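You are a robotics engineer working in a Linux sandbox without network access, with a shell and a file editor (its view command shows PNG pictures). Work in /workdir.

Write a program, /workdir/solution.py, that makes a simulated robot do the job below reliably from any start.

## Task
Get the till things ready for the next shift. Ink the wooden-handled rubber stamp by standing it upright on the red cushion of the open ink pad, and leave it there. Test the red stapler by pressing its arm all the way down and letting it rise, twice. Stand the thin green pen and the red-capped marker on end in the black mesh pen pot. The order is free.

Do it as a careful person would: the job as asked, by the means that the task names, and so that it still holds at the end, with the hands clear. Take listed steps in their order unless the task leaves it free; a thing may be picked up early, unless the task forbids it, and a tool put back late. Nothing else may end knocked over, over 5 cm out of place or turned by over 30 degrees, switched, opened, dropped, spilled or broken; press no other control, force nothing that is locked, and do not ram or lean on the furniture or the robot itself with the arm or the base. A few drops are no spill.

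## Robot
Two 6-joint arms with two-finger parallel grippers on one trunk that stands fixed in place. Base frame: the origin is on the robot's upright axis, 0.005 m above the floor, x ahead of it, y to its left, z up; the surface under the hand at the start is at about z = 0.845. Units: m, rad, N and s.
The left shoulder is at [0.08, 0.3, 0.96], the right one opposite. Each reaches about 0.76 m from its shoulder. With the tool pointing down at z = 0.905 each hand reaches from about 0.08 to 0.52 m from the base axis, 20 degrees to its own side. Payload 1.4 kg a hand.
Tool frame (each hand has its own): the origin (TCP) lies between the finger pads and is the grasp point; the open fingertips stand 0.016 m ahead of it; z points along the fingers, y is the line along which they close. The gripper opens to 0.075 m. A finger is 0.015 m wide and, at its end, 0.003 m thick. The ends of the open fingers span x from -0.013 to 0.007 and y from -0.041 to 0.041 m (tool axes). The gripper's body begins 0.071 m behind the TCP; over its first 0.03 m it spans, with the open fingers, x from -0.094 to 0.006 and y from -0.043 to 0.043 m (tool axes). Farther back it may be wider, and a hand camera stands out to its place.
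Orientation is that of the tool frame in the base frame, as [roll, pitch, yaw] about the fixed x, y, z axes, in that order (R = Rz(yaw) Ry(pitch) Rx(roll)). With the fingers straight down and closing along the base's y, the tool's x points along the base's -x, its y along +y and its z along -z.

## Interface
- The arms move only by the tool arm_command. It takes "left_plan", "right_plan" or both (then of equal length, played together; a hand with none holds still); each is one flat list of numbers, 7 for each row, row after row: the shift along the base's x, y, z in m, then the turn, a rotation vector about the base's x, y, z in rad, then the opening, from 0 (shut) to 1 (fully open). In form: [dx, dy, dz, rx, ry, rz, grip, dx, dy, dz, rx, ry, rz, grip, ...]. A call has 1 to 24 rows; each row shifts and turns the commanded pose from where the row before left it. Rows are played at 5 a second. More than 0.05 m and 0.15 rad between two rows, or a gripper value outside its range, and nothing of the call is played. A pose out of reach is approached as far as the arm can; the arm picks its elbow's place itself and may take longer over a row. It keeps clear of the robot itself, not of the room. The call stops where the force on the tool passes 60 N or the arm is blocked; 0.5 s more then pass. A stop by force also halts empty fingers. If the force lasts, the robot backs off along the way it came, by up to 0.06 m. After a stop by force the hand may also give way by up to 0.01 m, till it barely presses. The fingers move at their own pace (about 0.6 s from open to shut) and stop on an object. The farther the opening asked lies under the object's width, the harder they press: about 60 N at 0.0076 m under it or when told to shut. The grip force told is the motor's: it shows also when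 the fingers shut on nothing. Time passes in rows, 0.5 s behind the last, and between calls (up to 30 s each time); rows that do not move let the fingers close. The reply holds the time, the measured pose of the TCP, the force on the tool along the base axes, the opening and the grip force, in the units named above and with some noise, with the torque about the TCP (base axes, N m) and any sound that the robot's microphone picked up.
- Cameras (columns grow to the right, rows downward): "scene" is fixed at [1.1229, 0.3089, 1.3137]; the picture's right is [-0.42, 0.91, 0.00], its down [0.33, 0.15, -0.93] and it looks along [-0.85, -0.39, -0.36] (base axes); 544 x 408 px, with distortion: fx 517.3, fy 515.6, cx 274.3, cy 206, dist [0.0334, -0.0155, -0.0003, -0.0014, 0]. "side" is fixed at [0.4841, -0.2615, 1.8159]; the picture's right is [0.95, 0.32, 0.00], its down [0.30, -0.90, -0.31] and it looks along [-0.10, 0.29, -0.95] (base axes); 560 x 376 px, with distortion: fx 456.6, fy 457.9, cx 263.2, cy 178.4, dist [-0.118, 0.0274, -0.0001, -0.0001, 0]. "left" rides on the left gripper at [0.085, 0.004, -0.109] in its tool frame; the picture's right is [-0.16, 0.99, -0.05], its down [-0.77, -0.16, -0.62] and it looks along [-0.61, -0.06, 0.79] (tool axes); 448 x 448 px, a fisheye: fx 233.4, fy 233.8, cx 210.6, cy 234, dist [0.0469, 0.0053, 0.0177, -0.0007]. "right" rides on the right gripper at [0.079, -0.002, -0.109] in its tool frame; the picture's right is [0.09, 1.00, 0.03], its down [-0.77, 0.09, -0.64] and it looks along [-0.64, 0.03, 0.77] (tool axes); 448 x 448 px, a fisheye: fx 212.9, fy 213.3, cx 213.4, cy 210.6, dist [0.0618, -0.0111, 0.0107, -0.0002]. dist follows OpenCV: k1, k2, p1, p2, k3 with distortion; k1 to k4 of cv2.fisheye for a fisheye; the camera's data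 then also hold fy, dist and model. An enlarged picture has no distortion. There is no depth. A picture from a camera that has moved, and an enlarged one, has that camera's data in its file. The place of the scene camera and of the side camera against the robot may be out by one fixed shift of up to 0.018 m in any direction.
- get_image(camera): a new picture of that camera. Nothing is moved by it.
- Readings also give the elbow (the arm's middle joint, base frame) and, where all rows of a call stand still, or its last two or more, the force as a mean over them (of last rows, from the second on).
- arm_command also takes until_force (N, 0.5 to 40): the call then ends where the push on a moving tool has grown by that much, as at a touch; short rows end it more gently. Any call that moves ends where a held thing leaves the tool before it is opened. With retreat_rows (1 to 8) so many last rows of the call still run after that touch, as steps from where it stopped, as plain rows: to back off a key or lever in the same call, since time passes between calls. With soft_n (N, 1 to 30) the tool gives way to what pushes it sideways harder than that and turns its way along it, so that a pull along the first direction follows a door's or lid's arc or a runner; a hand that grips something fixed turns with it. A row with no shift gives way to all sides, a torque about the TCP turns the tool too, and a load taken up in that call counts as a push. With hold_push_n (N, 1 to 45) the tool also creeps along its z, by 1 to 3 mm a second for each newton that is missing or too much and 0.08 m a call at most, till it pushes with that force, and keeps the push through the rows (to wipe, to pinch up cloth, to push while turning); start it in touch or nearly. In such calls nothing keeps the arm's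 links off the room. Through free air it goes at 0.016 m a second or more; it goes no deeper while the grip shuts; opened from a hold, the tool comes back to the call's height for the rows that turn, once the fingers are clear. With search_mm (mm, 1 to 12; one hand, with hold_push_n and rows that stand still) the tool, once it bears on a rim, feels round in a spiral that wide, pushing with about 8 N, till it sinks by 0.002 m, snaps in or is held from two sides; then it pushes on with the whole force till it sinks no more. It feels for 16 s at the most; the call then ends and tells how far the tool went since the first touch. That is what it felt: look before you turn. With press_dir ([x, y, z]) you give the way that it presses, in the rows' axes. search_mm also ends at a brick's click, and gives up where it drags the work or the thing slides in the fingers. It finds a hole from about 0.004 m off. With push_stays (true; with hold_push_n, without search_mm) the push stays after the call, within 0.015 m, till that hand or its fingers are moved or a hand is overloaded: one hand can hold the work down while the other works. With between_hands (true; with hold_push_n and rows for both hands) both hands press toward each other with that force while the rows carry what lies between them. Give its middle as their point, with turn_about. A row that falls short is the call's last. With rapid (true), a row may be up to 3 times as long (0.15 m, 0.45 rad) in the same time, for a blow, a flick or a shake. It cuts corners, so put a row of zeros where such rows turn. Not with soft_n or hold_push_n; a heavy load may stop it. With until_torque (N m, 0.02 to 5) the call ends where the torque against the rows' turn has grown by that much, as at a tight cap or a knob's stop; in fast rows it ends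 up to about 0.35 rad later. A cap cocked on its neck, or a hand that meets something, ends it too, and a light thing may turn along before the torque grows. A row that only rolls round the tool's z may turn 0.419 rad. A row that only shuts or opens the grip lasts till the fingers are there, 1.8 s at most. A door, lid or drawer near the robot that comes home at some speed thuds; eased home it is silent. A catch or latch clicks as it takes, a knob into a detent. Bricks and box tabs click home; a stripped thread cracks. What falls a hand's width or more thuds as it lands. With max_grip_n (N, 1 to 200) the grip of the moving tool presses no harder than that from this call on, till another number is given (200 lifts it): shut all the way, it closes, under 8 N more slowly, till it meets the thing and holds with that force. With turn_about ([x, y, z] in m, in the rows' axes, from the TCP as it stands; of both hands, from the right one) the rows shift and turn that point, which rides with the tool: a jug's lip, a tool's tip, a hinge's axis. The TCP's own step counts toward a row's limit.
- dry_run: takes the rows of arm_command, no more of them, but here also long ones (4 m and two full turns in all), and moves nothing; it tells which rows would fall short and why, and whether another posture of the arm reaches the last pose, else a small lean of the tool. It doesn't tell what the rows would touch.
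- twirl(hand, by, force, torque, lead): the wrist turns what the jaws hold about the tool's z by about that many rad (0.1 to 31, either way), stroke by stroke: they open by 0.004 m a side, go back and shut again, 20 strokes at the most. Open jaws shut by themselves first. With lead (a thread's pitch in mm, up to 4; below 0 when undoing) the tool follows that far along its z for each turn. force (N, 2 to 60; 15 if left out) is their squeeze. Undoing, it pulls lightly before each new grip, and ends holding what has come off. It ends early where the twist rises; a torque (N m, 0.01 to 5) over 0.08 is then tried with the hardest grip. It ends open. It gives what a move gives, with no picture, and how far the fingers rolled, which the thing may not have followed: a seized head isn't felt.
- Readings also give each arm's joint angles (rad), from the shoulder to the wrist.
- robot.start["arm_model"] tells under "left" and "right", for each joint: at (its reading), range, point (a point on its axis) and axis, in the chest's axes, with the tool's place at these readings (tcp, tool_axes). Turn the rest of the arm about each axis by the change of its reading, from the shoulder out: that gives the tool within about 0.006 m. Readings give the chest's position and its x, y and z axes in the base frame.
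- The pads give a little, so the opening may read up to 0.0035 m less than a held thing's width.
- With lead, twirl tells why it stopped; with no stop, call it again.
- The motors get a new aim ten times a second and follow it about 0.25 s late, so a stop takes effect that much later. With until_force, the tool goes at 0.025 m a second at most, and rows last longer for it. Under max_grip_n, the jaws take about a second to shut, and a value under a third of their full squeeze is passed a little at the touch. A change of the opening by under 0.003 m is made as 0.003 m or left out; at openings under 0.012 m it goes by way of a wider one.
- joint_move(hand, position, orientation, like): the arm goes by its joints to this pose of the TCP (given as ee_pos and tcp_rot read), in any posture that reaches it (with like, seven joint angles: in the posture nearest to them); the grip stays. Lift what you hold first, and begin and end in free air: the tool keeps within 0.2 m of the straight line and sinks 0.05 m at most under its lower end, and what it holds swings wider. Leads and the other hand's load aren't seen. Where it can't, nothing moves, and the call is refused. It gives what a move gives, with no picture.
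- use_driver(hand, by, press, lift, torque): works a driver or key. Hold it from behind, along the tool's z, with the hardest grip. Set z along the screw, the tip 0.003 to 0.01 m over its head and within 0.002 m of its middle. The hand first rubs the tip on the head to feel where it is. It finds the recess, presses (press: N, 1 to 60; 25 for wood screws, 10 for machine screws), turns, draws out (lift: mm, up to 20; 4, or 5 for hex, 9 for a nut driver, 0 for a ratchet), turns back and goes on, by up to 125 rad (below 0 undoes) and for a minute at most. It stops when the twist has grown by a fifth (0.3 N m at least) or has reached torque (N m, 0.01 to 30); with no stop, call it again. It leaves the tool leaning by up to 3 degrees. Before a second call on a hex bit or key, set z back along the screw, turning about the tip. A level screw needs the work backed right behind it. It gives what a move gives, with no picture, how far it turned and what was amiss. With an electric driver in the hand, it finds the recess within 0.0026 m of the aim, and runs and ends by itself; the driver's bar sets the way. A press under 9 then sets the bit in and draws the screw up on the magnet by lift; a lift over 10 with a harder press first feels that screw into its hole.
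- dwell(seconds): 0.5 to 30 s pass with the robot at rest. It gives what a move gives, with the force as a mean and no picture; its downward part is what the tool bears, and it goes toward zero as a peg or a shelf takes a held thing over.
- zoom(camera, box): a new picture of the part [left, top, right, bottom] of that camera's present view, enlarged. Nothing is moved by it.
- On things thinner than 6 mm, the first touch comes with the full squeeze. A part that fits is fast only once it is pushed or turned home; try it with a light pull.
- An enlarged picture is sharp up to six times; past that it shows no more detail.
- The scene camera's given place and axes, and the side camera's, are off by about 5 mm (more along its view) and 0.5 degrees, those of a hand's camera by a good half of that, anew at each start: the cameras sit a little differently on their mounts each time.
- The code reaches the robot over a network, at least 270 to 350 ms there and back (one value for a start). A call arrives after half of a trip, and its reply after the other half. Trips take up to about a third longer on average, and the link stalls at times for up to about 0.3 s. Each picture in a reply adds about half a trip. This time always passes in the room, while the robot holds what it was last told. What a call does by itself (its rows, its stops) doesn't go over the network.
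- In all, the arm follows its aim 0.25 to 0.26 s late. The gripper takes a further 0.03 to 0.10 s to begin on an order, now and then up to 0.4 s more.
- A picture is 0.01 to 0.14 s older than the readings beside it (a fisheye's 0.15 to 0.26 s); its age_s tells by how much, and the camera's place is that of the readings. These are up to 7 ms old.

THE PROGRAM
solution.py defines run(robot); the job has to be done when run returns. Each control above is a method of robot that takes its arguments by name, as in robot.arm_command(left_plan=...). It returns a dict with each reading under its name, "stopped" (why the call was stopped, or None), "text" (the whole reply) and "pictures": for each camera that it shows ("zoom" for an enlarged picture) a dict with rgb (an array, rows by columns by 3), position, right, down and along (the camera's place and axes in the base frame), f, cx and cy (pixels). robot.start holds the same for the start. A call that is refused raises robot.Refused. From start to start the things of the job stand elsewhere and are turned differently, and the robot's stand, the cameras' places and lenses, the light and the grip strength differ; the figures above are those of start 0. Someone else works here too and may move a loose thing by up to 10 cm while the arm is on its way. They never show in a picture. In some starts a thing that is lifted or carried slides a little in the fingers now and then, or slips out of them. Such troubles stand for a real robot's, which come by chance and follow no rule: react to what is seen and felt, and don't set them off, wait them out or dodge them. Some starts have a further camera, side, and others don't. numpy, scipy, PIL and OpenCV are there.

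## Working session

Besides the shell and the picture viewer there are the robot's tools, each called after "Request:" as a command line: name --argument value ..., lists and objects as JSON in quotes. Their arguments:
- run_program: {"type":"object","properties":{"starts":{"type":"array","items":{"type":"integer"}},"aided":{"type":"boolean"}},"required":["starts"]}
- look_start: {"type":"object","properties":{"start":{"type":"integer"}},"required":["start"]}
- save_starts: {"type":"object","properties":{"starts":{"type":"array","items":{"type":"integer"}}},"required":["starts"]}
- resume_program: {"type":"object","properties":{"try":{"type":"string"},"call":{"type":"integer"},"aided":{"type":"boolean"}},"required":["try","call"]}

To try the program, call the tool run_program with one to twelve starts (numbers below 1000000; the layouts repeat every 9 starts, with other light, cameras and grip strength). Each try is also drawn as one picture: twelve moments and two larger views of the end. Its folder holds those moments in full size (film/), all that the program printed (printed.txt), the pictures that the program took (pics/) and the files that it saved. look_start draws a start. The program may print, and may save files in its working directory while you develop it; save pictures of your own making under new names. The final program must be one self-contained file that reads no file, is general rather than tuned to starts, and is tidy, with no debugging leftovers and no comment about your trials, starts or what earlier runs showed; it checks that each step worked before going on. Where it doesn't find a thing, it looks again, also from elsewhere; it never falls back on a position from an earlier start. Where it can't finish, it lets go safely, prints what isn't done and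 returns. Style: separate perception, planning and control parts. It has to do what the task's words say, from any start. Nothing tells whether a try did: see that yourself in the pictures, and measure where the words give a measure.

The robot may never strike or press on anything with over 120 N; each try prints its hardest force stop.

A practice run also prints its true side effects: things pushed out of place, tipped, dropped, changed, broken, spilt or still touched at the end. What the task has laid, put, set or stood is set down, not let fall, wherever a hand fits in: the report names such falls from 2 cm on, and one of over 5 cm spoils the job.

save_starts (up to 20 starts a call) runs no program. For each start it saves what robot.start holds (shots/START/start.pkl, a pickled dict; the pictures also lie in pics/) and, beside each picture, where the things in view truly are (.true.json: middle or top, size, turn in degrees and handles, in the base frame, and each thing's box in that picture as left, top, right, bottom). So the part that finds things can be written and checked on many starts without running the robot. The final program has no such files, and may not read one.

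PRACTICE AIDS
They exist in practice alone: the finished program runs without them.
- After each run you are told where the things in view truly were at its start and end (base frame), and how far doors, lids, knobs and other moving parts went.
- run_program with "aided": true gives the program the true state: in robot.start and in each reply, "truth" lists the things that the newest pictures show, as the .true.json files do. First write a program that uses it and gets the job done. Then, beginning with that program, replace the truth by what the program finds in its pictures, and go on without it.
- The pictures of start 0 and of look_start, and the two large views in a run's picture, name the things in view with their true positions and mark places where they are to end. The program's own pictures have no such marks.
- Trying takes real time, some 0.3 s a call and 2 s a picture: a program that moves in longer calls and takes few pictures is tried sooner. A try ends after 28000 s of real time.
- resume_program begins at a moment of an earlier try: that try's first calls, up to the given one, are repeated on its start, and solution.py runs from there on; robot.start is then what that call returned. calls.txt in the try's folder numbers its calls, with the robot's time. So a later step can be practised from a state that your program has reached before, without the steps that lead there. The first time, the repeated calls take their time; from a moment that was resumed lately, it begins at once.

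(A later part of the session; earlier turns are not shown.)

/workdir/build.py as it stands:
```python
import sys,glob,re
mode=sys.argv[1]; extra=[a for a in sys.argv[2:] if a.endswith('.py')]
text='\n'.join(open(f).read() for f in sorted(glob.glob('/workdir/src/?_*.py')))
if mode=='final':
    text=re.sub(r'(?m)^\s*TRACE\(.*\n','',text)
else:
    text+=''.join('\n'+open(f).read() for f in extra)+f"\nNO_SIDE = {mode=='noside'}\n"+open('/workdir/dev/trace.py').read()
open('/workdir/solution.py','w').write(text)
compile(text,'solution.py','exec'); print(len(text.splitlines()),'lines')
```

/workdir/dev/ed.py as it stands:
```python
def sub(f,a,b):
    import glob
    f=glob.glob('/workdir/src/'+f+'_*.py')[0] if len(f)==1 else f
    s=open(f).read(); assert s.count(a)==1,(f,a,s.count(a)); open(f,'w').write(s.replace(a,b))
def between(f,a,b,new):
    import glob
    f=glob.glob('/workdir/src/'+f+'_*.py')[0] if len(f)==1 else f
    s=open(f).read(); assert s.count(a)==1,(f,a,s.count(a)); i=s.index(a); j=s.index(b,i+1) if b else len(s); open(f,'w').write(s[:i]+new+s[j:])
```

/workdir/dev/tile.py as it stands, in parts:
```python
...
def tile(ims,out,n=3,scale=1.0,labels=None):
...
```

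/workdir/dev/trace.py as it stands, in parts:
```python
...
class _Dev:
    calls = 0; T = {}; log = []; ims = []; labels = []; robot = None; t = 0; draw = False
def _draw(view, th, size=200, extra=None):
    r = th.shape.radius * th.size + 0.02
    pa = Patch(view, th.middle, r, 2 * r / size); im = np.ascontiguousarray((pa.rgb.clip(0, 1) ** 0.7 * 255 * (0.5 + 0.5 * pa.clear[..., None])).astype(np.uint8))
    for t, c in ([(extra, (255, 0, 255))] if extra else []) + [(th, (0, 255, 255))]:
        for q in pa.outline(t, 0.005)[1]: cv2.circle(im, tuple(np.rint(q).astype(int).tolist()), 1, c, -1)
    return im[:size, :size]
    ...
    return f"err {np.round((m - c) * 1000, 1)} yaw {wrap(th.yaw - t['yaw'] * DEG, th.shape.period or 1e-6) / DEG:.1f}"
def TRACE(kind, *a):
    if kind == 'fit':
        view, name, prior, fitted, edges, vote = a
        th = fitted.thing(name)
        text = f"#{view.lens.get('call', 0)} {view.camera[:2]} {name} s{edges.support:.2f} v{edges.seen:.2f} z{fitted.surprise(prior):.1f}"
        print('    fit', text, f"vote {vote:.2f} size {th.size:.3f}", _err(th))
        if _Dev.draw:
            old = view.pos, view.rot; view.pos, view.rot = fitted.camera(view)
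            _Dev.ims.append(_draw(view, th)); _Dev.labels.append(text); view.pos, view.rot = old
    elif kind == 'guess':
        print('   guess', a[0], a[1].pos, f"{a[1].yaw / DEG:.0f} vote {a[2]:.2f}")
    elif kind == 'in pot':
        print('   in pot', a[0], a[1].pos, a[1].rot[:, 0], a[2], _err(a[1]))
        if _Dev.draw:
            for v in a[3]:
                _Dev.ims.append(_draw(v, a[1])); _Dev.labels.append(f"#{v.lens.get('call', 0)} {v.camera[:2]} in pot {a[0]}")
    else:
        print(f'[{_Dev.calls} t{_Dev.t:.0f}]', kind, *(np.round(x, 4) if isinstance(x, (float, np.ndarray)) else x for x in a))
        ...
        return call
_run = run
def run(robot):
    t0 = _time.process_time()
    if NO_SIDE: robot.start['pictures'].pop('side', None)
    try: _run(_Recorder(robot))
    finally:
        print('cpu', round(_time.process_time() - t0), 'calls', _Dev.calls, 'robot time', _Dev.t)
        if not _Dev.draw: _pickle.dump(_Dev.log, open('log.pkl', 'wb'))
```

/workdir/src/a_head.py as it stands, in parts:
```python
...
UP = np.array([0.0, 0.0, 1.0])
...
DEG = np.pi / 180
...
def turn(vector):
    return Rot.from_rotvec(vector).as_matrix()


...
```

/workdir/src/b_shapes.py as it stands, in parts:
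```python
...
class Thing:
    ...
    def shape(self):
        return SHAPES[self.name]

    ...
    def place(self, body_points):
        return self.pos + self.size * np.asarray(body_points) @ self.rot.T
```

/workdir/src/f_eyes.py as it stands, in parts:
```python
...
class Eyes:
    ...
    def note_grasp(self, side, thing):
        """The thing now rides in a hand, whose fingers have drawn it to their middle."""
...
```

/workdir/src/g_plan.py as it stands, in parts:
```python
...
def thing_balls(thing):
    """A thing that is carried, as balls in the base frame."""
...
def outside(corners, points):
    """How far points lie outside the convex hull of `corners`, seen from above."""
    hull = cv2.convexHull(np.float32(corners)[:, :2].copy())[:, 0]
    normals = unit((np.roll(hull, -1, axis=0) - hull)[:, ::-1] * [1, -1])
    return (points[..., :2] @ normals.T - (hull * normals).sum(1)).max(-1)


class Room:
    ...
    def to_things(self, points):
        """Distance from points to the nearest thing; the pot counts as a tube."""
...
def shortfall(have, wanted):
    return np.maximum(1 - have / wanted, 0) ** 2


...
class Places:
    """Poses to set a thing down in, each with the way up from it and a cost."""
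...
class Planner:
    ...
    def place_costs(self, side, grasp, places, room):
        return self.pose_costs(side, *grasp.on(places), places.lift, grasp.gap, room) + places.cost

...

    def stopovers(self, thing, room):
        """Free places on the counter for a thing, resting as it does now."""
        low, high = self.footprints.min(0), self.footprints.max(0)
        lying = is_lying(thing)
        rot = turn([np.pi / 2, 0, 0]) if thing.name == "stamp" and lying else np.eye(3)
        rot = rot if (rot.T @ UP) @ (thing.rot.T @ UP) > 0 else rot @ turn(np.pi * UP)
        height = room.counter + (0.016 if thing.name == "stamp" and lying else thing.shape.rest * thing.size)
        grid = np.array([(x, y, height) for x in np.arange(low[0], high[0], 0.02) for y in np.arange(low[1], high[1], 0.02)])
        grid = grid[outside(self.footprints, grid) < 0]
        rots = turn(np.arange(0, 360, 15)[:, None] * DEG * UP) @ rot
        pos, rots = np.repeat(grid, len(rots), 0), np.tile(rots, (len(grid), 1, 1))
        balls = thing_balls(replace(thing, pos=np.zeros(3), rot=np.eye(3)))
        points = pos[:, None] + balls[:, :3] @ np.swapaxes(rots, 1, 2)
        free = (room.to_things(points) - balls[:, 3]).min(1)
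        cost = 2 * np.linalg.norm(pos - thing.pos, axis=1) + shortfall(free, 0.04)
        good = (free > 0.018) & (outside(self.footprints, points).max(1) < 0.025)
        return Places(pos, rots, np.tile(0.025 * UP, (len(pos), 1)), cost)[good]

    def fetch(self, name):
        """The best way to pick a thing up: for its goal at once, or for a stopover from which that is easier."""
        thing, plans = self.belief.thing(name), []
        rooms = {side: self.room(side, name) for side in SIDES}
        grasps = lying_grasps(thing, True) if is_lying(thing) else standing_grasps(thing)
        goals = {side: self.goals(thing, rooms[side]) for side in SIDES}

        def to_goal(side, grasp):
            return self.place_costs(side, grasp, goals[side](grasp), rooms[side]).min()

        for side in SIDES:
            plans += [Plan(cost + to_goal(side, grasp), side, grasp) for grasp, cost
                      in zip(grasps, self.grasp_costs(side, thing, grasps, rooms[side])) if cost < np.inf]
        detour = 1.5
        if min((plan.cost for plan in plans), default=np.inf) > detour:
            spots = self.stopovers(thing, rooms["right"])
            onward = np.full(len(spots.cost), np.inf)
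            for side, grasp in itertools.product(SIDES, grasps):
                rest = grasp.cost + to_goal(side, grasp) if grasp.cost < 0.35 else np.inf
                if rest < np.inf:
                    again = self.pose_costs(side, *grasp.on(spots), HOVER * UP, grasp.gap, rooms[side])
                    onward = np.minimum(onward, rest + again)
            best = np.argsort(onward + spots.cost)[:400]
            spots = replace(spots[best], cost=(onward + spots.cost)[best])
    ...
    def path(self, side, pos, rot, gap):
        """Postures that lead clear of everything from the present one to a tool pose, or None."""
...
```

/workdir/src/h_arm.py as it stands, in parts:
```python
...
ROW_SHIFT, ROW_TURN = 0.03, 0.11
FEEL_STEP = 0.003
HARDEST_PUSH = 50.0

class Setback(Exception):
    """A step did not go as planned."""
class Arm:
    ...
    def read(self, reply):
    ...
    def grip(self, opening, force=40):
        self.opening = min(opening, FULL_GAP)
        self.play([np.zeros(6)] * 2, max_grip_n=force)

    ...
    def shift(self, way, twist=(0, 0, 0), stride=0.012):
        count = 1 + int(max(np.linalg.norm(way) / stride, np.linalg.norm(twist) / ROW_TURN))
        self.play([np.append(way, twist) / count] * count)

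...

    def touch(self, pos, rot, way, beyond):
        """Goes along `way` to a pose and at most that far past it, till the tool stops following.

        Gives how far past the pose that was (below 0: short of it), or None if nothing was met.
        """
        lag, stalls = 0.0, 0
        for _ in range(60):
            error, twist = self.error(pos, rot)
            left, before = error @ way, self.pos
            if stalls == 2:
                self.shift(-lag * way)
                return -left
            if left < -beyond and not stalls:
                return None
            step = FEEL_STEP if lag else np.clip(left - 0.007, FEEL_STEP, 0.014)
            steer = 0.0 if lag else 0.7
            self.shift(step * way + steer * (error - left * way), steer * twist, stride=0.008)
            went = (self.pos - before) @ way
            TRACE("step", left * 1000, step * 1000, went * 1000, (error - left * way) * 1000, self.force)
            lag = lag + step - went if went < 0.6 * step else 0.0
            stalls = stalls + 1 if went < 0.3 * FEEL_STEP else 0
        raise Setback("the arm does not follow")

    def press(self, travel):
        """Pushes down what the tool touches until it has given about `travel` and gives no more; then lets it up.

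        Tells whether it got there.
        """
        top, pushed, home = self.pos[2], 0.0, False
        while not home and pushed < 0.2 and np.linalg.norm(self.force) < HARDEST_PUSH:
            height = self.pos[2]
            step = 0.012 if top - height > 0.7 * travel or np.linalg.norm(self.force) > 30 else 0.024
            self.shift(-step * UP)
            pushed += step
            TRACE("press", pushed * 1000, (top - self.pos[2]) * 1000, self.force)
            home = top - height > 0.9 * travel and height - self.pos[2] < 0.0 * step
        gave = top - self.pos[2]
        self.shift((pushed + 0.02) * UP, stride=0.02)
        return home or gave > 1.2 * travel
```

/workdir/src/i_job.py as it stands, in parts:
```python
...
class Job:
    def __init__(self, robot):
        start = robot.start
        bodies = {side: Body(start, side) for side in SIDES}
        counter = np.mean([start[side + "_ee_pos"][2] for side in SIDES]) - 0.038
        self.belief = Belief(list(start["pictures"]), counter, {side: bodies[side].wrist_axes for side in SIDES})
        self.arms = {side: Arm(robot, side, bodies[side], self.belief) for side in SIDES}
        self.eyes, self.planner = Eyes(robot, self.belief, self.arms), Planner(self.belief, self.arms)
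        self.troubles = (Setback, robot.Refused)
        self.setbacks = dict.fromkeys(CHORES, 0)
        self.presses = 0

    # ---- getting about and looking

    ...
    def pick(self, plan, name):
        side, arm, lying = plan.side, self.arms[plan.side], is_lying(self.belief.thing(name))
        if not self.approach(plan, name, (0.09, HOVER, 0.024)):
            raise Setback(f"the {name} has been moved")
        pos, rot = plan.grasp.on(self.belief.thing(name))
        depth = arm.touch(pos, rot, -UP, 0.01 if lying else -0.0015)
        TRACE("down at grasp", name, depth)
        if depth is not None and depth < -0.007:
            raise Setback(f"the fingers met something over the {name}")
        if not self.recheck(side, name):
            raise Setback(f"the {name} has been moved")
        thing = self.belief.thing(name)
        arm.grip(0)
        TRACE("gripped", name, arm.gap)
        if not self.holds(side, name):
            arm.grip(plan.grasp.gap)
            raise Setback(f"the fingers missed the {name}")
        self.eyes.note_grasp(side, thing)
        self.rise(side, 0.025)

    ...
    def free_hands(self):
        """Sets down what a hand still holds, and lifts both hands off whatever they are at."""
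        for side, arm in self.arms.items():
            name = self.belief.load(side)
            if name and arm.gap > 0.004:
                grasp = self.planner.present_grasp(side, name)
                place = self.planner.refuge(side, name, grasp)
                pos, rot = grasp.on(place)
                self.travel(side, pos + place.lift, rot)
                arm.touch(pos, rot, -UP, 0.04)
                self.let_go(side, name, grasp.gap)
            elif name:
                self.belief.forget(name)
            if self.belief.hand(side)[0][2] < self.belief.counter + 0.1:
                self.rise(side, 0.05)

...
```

```bash
cd /workdir && for s in 1 2 3 4; do echo == $s; grep " press " runs/010_start$s/printed.txt | head -10 | awk '{printf "%s:%s/%s  ", $4,$5,$NF}'; echo; grep -v "  fit\|guess\|confirm\|path\|step\|press \|recheck\|load\|in pot" runs/010_start$s/printed.txt | cut -c1-130; done
```

```text
== 1
24.0:1.8/10.8]  48.0:7.6/]  72.0:13.4/22.4]  84.0:17.1/26.1]  96.0:22.0/28.4]  108.0:27.4/31.6]  120.0:30.0/36.5]  132.0:30.5/41.4]  144.0:31.6/46.5]  156.0:32.2/51.1]  
[32 t61] stapler touched 0.0017
[54 t88] stapler touched 0.0025
[74 t112] plan stamp 0.1474 left [0.001 0.002 0.056] None
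[96 t141] down at grasp stamp None
[100 t146] gripped stamp 0.0302
[100 t146] grasp [ 1.002  1.489 -0.008] -0.184 [-2.851  1.794  3.422]
[121 t169] down at place stamp -0.0007
[133 t180] plan pen 1.1587 right [0.047 0.    0.011] None
[155 t213] down at grasp pen 0.004
[159 t217] gripped pen 0.0086
[159 t217] grasp [-1.142  0.145 -0.004] -0.159 [-0.661 -1.151  7.689]
[188 t255] down at place pen 0.0005
[203 t268] plan marker 3.1164 right [-0.035  0.     0.007] [ 0.455 -0.2    0.872]
[225 t304] down at grasp marker 0.0025
[231 t309] gripped marker 0.0165
[231 t309] grasp [-0.697  1.589 -0.011] -0.0212 [0.412 1.735 5.211]
[252 t335] down at place marker 0.0045
[264 t346] plan marker 1.4833 right [-0.046 -0.     0.006] None
[285 t385] down at grasp marker 0.001
[289 t390] gripped marker 0.0165
[289 t390] grasp [ 0.193  0.19  -0.001] -0.3189 [-1.613 -0.271  6.06 ]
[318 t430] down at place marker 0.002
All done.
cpu 89 calls 335 robot time 442.9
== 2
24.0:1.2/9.4]  48.0:8.1/17.7]  72.0:14.4/24.7]  84.0:17.6/27.8]  96.0:24.6/31.1]  108.0:28.7/34.8]  120.0:29.5/40.1]  132.0:30.3/45.9]  144.0:31.1/50.4]  24.0:3.5/]  
[28 t60] stapler touched 0.0003
[49 t85] stapler touched 0.0006
[69 t108] plan stamp 0.3758 left [0.002 0.002 0.056] None
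[88 t134] down at grasp stamp None
[92 t139] gripped stamp 0.0302
[92 t139] grasp [-0.301 -0.327  0.   ] -0.0193 [-1.591 -0.444  1.91 ]
[115 t165] down at place stamp 0.0011
[127 t176] plan pen 0.4736 right [0.045 0.    0.011] None
[151 t211] down at grasp pen 0.0008
[161 t228] gripped pen 0.0081
[161 t228] grasp [0.238 0.004 0.003] 0.3139 [-1.969  0.238 12.277]
[191 t267] down at place pen 0.0028
[206 t280] plan marker 3.174 right [-0.035  0.     0.007] [ 0.522 -0.16   0.858]
[229 t316] down at grasp marker -0.0034
[233 t321] gripped marker 0.0157
[233 t321] grasp [-0.279  1.442 -0.001] 0.0908 [ 0.983  1.469 12.179]
[252 t344] down at place marker 0.0023
[263 t354] plan marker 1.6693 right [-0.043 -0.     0.006] None
[292 t404] down at grasp marker 0.0041
[296 t408] gripped marker 0.016
[296 t408] grasp [-2.928 -1.679 -0.034] -0.1638 [-1.476  3.376  5.681]
[328 t450] down at place marker 0.0023
All done.
cpu 106 calls 345 robot time 463.5
== 3
24.0:1.3/10.5]  48.0:5.8/15.8]  72.0:11.7/22.1]  96.0:18.3/28.6]  108.0:24.5/31.1]  120.0:26.7/33.3]  132.0:29.9/37.7]  144.0:30.5/44.1]  156.0:31.1/48.6]  168.0:31.5/52.4]  
[32 t58] stapler touched 0.0005
[54 t85] stapler touched 0.001
[75 t109] plan stamp 0.4252 left [0.002 0.002 0.057] None
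[96 t137] down at grasp stamp None
[100 t142] gripped stamp 0.0302
[100 t142] grasp [ 0.128  0.27  -0.001] 0.013 [-3.143  0.298  3.161]
[131 t173] down at place stamp -0.0008
[145 t186] plan pen 1.0208 right [ 0.043 -0.     0.011] None
[168 t220] down at grasp pen -0.0065
[172 t225] gripped pen 0.0
Setback in standing the pen in the pot: the fingers missed the pen
[180 t235] plan pen 1.1887 right [ 0.043 -0.     0.011] None
[200 t265] down at grasp pen 0.0015
[204 t269] gripped pen 0.0074
[204 t269] grasp [0.005 0.    0.   ] 0.0262 [-1.073  0.005 12.762]
[234 t308] down at place pen -0.0057
[249 t321] plan marker 3.4067 right [-0.036 -0.     0.007] [ 0.531 -0.146  0.858]
[269 t355] down at grasp marker -0.0017
[273 t360] gripped marker 0.0146
[273 t360] grasp [ 0.109  0.334 -0.001] 0.3294 [ 2.295  0.351 13.349]
[289 t377] down at place marker 0.0035
[300 t387] plan marker 2.1362 right [-0.04  -0.     0.007] None
[320 t427] down at grasp marker 0.0006
[324 t432] gripped marker 0.015
[324 t432] grasp [-1.434 -1.48  -0.013] 0.0419 [-1.858  2.061  7.234]
[371 t497] down at place marker 0.0029
All done.
cpu 100 calls 388 robot time 510.8
== 4
24.0:1.5/11.3]  48.0:8.0/16.8]  72.0:13.1/21.1]  84.0:15.8/25.4]  96.0:18.8/28.5]  108.0:23.3/]  120.0:27.0/34.5]  132.0:27.9/38.6]  144.0:28.3/]  156.0:28.7/46.7]  
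[32 t60] stapler touched -0.0018
[54 t88] stapler touched -0.002
[75 t112] plan stamp 0.0 right [-0.001  0.003  0.056] None
[99 t143] down at grasp stamp None
[103 t148] gripped stamp 0.0301
[103 t148] grasp [ 0.003 -0.418 -0.002] 0.1934 [-1.139 -0.418  0.986]
[132 t177] down at place stamp -0.0027
[143 t188] plan pen 0.3863 right [0.047 0.    0.011] None
[164 t219] down at grasp pen 0.0015
[168 t223] gripped pen 0.0086
[168 t223] grasp [0.24  0.021 0.001] -0.1496 [-1.661  0.241  9.273]
[201 t264] down at place pen 0.0056
[216 t277] plan marker 2.9488 right [-0.034 -0.     0.007] [ 0.432 -0.293  0.863]
[237 t312] down at grasp marker 0.0017
[241 t317] gripped marker 0.0165
[241 t317] grasp [-0.173  1.796 -0.008] 0.0582 [-0.032  1.804  5.865]
[260 t341] down at place marker 0.0024
[272 t353] plan marker 1.3866 right [-0.045  0.     0.006] None
[294 t391] down at grasp marker -0.0007
[298 t396] gripped marker 0.0165
[298 t396] grasp [-1.518 -0.412 -0.004] -0.0358 [-1.84   1.573  6.819]
[328 t436] down at place marker 0.0037
All done.
cpu 92 calls 344 robot time 448.8
```

```bash
cd /workdir && cat > dev/steps.py <<'EOF'
import sys,re,os
for d in sys.argv[1:]:
    seq=[]; print('==',d)
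    for l in open(d+('/trace.txt' if os.path.exists(d+'/trace.txt') else '/printed.txt')):
        if '] step' in l:
            v=[float(x) for x in re.findall(r'-?\d+\.\d*',l.split('step')[1])]
            seq.append(f'{v[0]:.0f}:{v[2]:.1f}/{v[1]:.0f}({v[8]:.0f})')
        elif 'down at' in l or 'touched' in l:
            print(l.strip().split('] ')[1][:28].ljust(28),' '.join(seq[-9:])); seq=[]
EOF
python dev/steps.py runs/010_start[1234]
```

```text
== runs/010_start1
stapler touched 0.0017       17:7.8/10(3) 9:1.2/3(2) 7:1.5/3(1) 6:3.2/3(2) 3:2.5/3(2) 0:1.5/3(2) -1:0.4/3(3) -2:0.0/3(8)
stapler touched 0.0025       22:9.4/14(1) 12:4.3/5(2) 8:4.8/3(1) 3:3.0/3(1) 0:1.9/3(5) -2:0.3/3(9) -2:0.4/3(9)
down at grasp stamp None     25:4.2/14(0) 21:4.4/3(2) 17:8.3/10(-1) 8:1.9/3(2) 7:1.3/3(1) 5:1.8/3(2) 3:4.2/3(1)
down at place stamp -0.0007  20:4.2/13(1) 16:0.3/3(1) 16:2.2/3(3) 14:5.1/7(2) 8:7.5/3(-1) 1:0.0/3(0) 1:0.2/3(1)
down at grasp pen 0.004      22:11.0/14(2) 11:3.7/4(1) 8:2.8/3(2) 5:2.0/3(2) 3:3.0/3(1) -0:3.7/3(-1) -4:0.0/3(2) -4:0.1/3(5)
down at place pen 0.0005     44:10.3/14(1) 34:3.9/14(1) 30:2.9/3(2) 27:13.3/14(0) 14:6.1/7(2) 8:4.6/3(2) 3:3.3/3(2) -0:0.0/3(2) -0:0.2/3(3)
down at grasp marker 0.0025  24:10.6/14(1) 13:9.6/6(1) 4:1.7/3(2) 2:1.3/3(2) 1:2.8/3(3) -2:0.2/3(4) -2:0.1/3(5)
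down at place marker 0.0045  13:2.3/6(0) 11:1.3/3(1) 9:0.3/3(2) 9:1.8/3(3) 7:4.7/3(3) 3:4.1/3(2) -2:2.6/3(0) -4:0.2/3(2) -4:0.1/3(4)
down at grasp marker 0.001   24:15.7/14(2) 8:0.9/3(2) 7:2.7/3(2) 5:4.2/3(2) 0:1.1/3(3) -1:0.0/3(4) -1:0.2/3(5)
down at place marker 0.002   62:16.4/14(2) 45:13.5/14(2) 32:13.6/14(2) 18:11.0/11(3) 7:3.0/3(2) 4:1.8/3(1) 2:4.0/3(1) -2:0.2/3(2) -2:0.3/3(2)
== runs/010_start2
stapler touched 0.0003       14:7.8/7(2) 7:3.1/3(0) 3:3.2/3(1) 0:0.5/3(-0) -0:0.1/3(3)
stapler touched 0.0006       26:12.6/14(-0) 13:6.9/6(0) 6:1.6/3(1) 5:2.8/3(2) 2:2.4/3(2) -0:0.1/3(5) -1:0.1/3(7)
down at grasp stamp None     22:13.9/14(1) 8:1.4/3(1) 7:2.4/3(1) 4:1.7/3(1) 3:2.6/3(1)
down at place stamp 0.0011   19:1.9/12(3) 17:4.8/3(1) 12:6.1/5(0) 6:2.4/3(-0) 3:3.4/3(2) 0:0.7/3(2) -1:0.5/3(2)
down at grasp pen 0.0008     22:9.2/14(1) 13:4.7/6(0) 8:4.4/3(-1) 4:-0.6/3(1) 5:3.9/3(-0) 1:1.1/3(2) -0:0.2/3(4) -1:0.1/3(4)
down at place pen 0.0028     34:4.5/3(1) 29:14.3/14(1) 15:8.7/8(2) 6:1.5/3(1) 5:2.2/3(1) 2:3.5/3(2) -1:1.7/3(2) -3:0.1/3(2) -3:-0.0/3(3)
down at grasp marker -0.0034 25:7.9/14(2) 17:4.4/3(0) 12:4.1/5(0) 8:4.1/3(-0) 4:0.5/3(-0) 4:0.1/3(1)
down at place marker 0.0023  26:15.0/14(1) 10:3.0/3(1) 7:3.9/3(1) 4:2.1/3(1) 1:3.1/3(2) -2:0.3/3(4) -2:0.3/3(6)
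down at grasp marker 0.0041  21:2.9/3(0) 18:12.7/11(0) 5:0.6/3(1) 5:3.6/3(1) 1:1.5/3(-0) -0:1.0/3(-0) -1:1.1/3(2) -3:0.8/3(2) -3:0.7/3(3)
down at place marker 0.0023  53:13.9/14(2) 39:13.7/14(2) 25:14.0/14(2) 11:6.1/4(1) 5:1.6/3(2) 4:2.9/3(2) 1:2.4/3(2) -2:0.1/3(2) -2:0.4/3(4)
== runs/010_start3
stapler touched 0.0005       12:2.0/5(3) 10:2.9/3(2) 7:3.8/3(1) 3:2.3/3(2) 1:1.2/3(2) -0:0.1/3(4) -0:0.2/3(5)
stapler touched 0.001        25:11.5/14(-3) 13:2.4/6(-1) 11:3.3/3(2) 8:4.7/3(2) 3:3.2/3(1) -0:0.5/3(4) -1:0.1/3(7)
down at grasp stamp None     22:10.3/14(2) 11:5.4/4(1) 6:0.9/3(-1) 5:-0.5/3(0) 5:1.8/3(2) 3:3.2/3(1)
down at place stamp -0.0008  22:10.4/14(0) 12:1.5/5(0) 10:1.0/3(2) 9:5.7/3(0) 4:0.2/3(1) 3:2.5/3(1) 1:0.1/3(2) 1:0.0/3(3)
down at grasp pen -0.0065    24:13.4/14(0) 11:0.9/4(-0) 10:2.1/3(1) 8:2.0/3(-1) 6:-0.5/3(0) 6:-0.1/3(1)
down at grasp pen 0.0015     25:15.6/14(1) 9:5.5/3(0) 4:3.8/3(1) -0:1.1/3(1) -1:0.0/3(3) -1:0.0/3(3)
down at place pen -0.0057    47:12.7/14(1) 35:15.2/14(1) 19:4.3/12(2) 15:3.4/3(0) 12:0.4/5(2) 11:3.7/3(2) 8:2.4/3(3) 5:-0.3/3(2) 6:-0.2/3(2)
down at grasp marker -0.0017 24:10.5/14(-1) 13:5.5/6(2) 7:4.7/3(-1) 3:0.3/3(0) 2:0.6/3(0)
down at place marker 0.0035  24:15.5/14(1) 9:5.0/3(2) 4:4.7/3(0) -1:2.0/3(1) -3:0.2/3(3) -3:0.0/3(4)
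down at grasp marker 0.0006  25:11.3/14(1) 13:6.5/6(1) 7:4.5/3(0) 2:2.1/3(1) 0:0.6/3(4) -1:0.1/3(3)
down at place marker 0.0029  58:14.0/14(2) 45:14.9/14(1) 30:13.0/14(3) 17:11.1/10(2) 6:2.9/3(0) 3:3.4/3(1) -0:2.3/3(2) -2:0.6/3(2) -3:0.0/3(3)
== runs/010_start4
stapler touched -0.0018      13:1.6/6(1) 11:4.0/3(1) 7:2.7/3(-1) 4:-0.1/3(1) 4:2.1/3(3) 2:0.2/3(2) 2:0.2/3(5)
stapler touched -0.002       28:12.7/14(3) 15:7.1/8(2) 8:3.4/3(2) 5:2.3/3(2) 2:0.2/3(7) 2:0.1/3(8)
down at grasp stamp None     26:8.7/14(1) 17:6.6/10(1) 10:1.5/3(0) 9:0.8/3(1) 8:2.2/3(2) 6:0.1/3(0) 5:1.6/3(1) 4:1.0/3(2) 3:4.2/3(1)
down at place stamp -0.0027  21:11.4/14(0) 10:2.3/3(1) 7:2.3/3(2) 5:2.4/3(2) 3:0.3/3(-0) 2:-0.5/3(1)
down at grasp pen 0.0015     22:11.8/14(2) 10:4.8/3(1) 6:5.2/3(-0) 0:0.6/3(0) -0:1.1/3(4) -1:0.2/3(5) -1:0.1/3(7)
down at place pen 0.0056     39:2.3/3(1) 36:15.0/14(2) 21:14.0/14(2) 7:6.0/3(-1) 1:0.2/3(2) 1:1.7/3(1) -1:3.8/3(2) -4:0.8/3(3) -5:0.4/3(3)
down at grasp marker 0.0017  24:14.5/14(2) 9:4.0/3(1) 5:1.7/3(2) 4:2.8/3(2) 1:2.3/3(4) -1:0.2/3(5) -2:0.1/3(6)
down at place marker 0.0024  25:13.9/14(0) 11:4.5/4(2) 7:4.1/3(1) 3:1.9/3(1) 1:3.1/3(1) -2:0.2/3(4) -2:0.1/3(7)
down at grasp marker -0.0007 25:12.5/14(2) 12:5.4/5(1) 7:3.2/3(2) 4:2.6/3(1) 1:0.2/3(5) 1:0.2/3(4)
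down at place marker 0.0037  39:13.5/14(2) 26:15.1/14(3) 10:3.0/3(2) 7:2.8/3(1) 5:2.8/3(3) 2:4.3/3(1) -3:0.9/3(2) -4:0.1/3(2) -4:0.0/3(2)
```

```bash
cd /workdir && python - <<'EOF'
import sys; sys.path.insert(0,'dev')
from ed import *
sub('h','FEEL_STEP = 0.003','FEEL_STEP = 0.005')
between('h','    def touch(',None,'''    def touch(self, pos, rot, way, beyond):
        """Goes along `way` to a pose and at most that far past it, till the tool stops following.

        Gives how far past the pose that was (below 0: short of it), or None if nothing was met.  The joints
        stick for some millimetres even in free air, so only a halt over several steps counts as a touch.
        """
        steps, gains = [], []
        for _ in range(50):
            error, twist = self.error(pos, rot)
            left, before = error @ way, self.pos
            stalled = np.flatnonzero(np.cumsum(gains[::-1]) < 0.0008 + 0.1 * np.cumsum(steps[::-1]))
            lag = sum(steps[-1 - stalled[-1]:]) if len(stalled) else 0.0
            if lag > (0.019 if left > 0.002 else 0.014):
                self.shift(-lag * way)
                return -left
            if left < -beyond and not lag:
                return None
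            step = FEEL_STEP if lag else np.clip(left - 0.004, FEEL_STEP, 0.014)
            aside = error - left * way
            steer = 0.7 * (not lag and (np.linalg.norm(aside) > 0.0015 or np.linalg.norm(twist) > 0.02))
            self.shift(step * way + steer * aside, steer * twist, stride=0.008)
            steps.append(step)
            gains.append((self.pos - before) @ way)
            TRACE("step", left * 1000, step * 1000, gains[-1] * 1000, aside * 1000, self.force)
        raise Setback("the arm does not follow")

    def press(self, travel):
        """Pushes down what the tool touches till it has given about `travel` and gives no more, then eases off.

        Tells whether it got there.
        """
        heights, step = [self.pos[2]], 0.012

        def bottomed(count):
            return len(heights) > count and heights[0] - heights[-1 - count] > 0.8 * travel \\
                and heights[-1 - count] - heights[-1] < 0.1 * step * count

        try:
            while not bottomed(2) and len(heights) < 20 and np.linalg.norm(self.force) < HARDEST_PUSH:
                self.shift(-step * UP)
                heights.append(self.pos[2])
                TRACE("press", step * 1000 * (len(heights) - 1), (heights[0] - self.pos[2]) * 1000, self.force)
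            self.shift(len(heights) * step * UP, stride=0.02)
        except Setback:
            heights.append(heights[-1])
        return bottomed(1) or heights[0] - heights[-1] > travel + FLEX
''')
sub('h','HARDEST_PUSH = 50.0','HARDEST_PUSH = 49.0\nFLEX = 0.01     # by how much the readings overstate the tool\'s way under that push')
between('g','    def stopovers(','    def fetch(','''    def stopovers(self, thing, room, rest):
        """Free places on the counter for a thing that rests as it does in orientation `rest`."""
        low, high = self.footprints.min(0), self.footprints.max(0)
        height = room.counter + thing.size * (0.016 * (rest[2, 2] < 0.6) if thing.name == "stamp" else thing.shape.rest)
        grid = np.array([(x, y, height) for x, y in itertools.product(*map(np.arange, low[:2], high[:2], (0.02, 0.02)))])
        grid = grid[outside(self.footprints, grid) < 0]
        rots = turn(np.arange(0, 360, 15)[:, None] * DEG * UP) @ rest
        pos, rots = np.repeat(grid, len(rots), 0), np.tile(rots, (len(grid), 1, 1))
        balls = thing_balls(replace(thing, pos=np.zeros(3), rot=np.eye(3)))
        points = pos[:, None] + balls[:, :3] @ np.swapaxes(rots, 1, 2)
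        free = (room.to_things(points) - balls[:, 3]).min(1)
        cost = 2 * np.linalg.norm(pos - thing.pos, axis=1) + shortfall(free, 0.04)
        good = (free > 0.018) & (outside(self.footprints, points).max(1) < 0.025)
        return Places(pos, rots, np.tile(0.025 * UP, (len(pos), 1)), cost)[good]

    def refuge(self, side, name, grasp, rest):
        """The nearest free place to put a held thing back on the counter; failing that, right under it."""
        thing, room = self.belief.thing(name), self.room(side, name)
        spots = self.stopovers(thing, room, rest)
        costs = self.place_costs(side, grasp, spots, room)
        if costs.min(initial=np.inf) < np.inf:
            return spots[costs.argmin()]
        lift = (thing.place(thing.shape.points)[:, 2].min() - room.counter) * UP
        return Places(thing.pos - lift, thing.rot, lift, 0.0)

''')
sub('g','spots = self.stopovers(thing, rooms["right"])','spots = self.stopovers(thing, rooms["right"], thing.rot)')
sub('i','place = self.planner.refuge(side, name, grasp)','place = self.planner.refuge(side, name, grasp, self.taken.rot)')
sub('i','''        self.presses = 0
''','''        self.presses = 0
        self.taken = None       # what was picked up last, as it rested then
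''')
sub('i','''        thing = self.belief.thing(name)
        arm.grip(0)''','''        self.taken = self.belief.thing(name)
        arm.grip(0)''')
sub('i','self.eyes.note_grasp(side, thing)','self.eyes.note_grasp(side, self.taken)')
sub('dev/trace.py','def _draw(view','''_print = print
class _Out: lines = []
def _say(*a):
    if _Dev.draw: _print(*a)
    else: _Out.lines.append(' '.join(map(str, a)))
def print(*a):
    _Out.lines.append(f'[{_Dev.calls}] !! ' + ' '.join(map(str, a))); _print(f'[{_Dev.calls}]', *a)
def _draw(view''')
s=open('dev/trace.py').read(); i=s.index('def TRACE'); j=s.index('_run = run')
s=s[:i]+s[i:j].replace('print(','_say(')+s[j:]
s=s.replace("if not _Dev.draw: _pickle.dump(_Dev.log, open('log.pkl', 'wb'))","if not _Dev.draw: _pickle.dump(_Dev.log, open('log.pkl', 'wb')); open('trace.txt', 'w').write('\\n'.join(_Out.lines) + '\\n')")
open('dev/trace.py','w').write(s)
EOF
cat > dev/brief.sh <<'EOF'
#!/bin/bash
for d in "$@"; do echo "== $d"; grep -v "  fit\|guess\|confirm\|path\|step\|press \|recheck [a-z]* 0.00\|load [a-z]* True\|in pot\|\] grasp" $d/trace.txt | cut -c1-150; done
EOF
chmod +x dev/brief.sh; python build.py dev
```

```text
1768 lines
```

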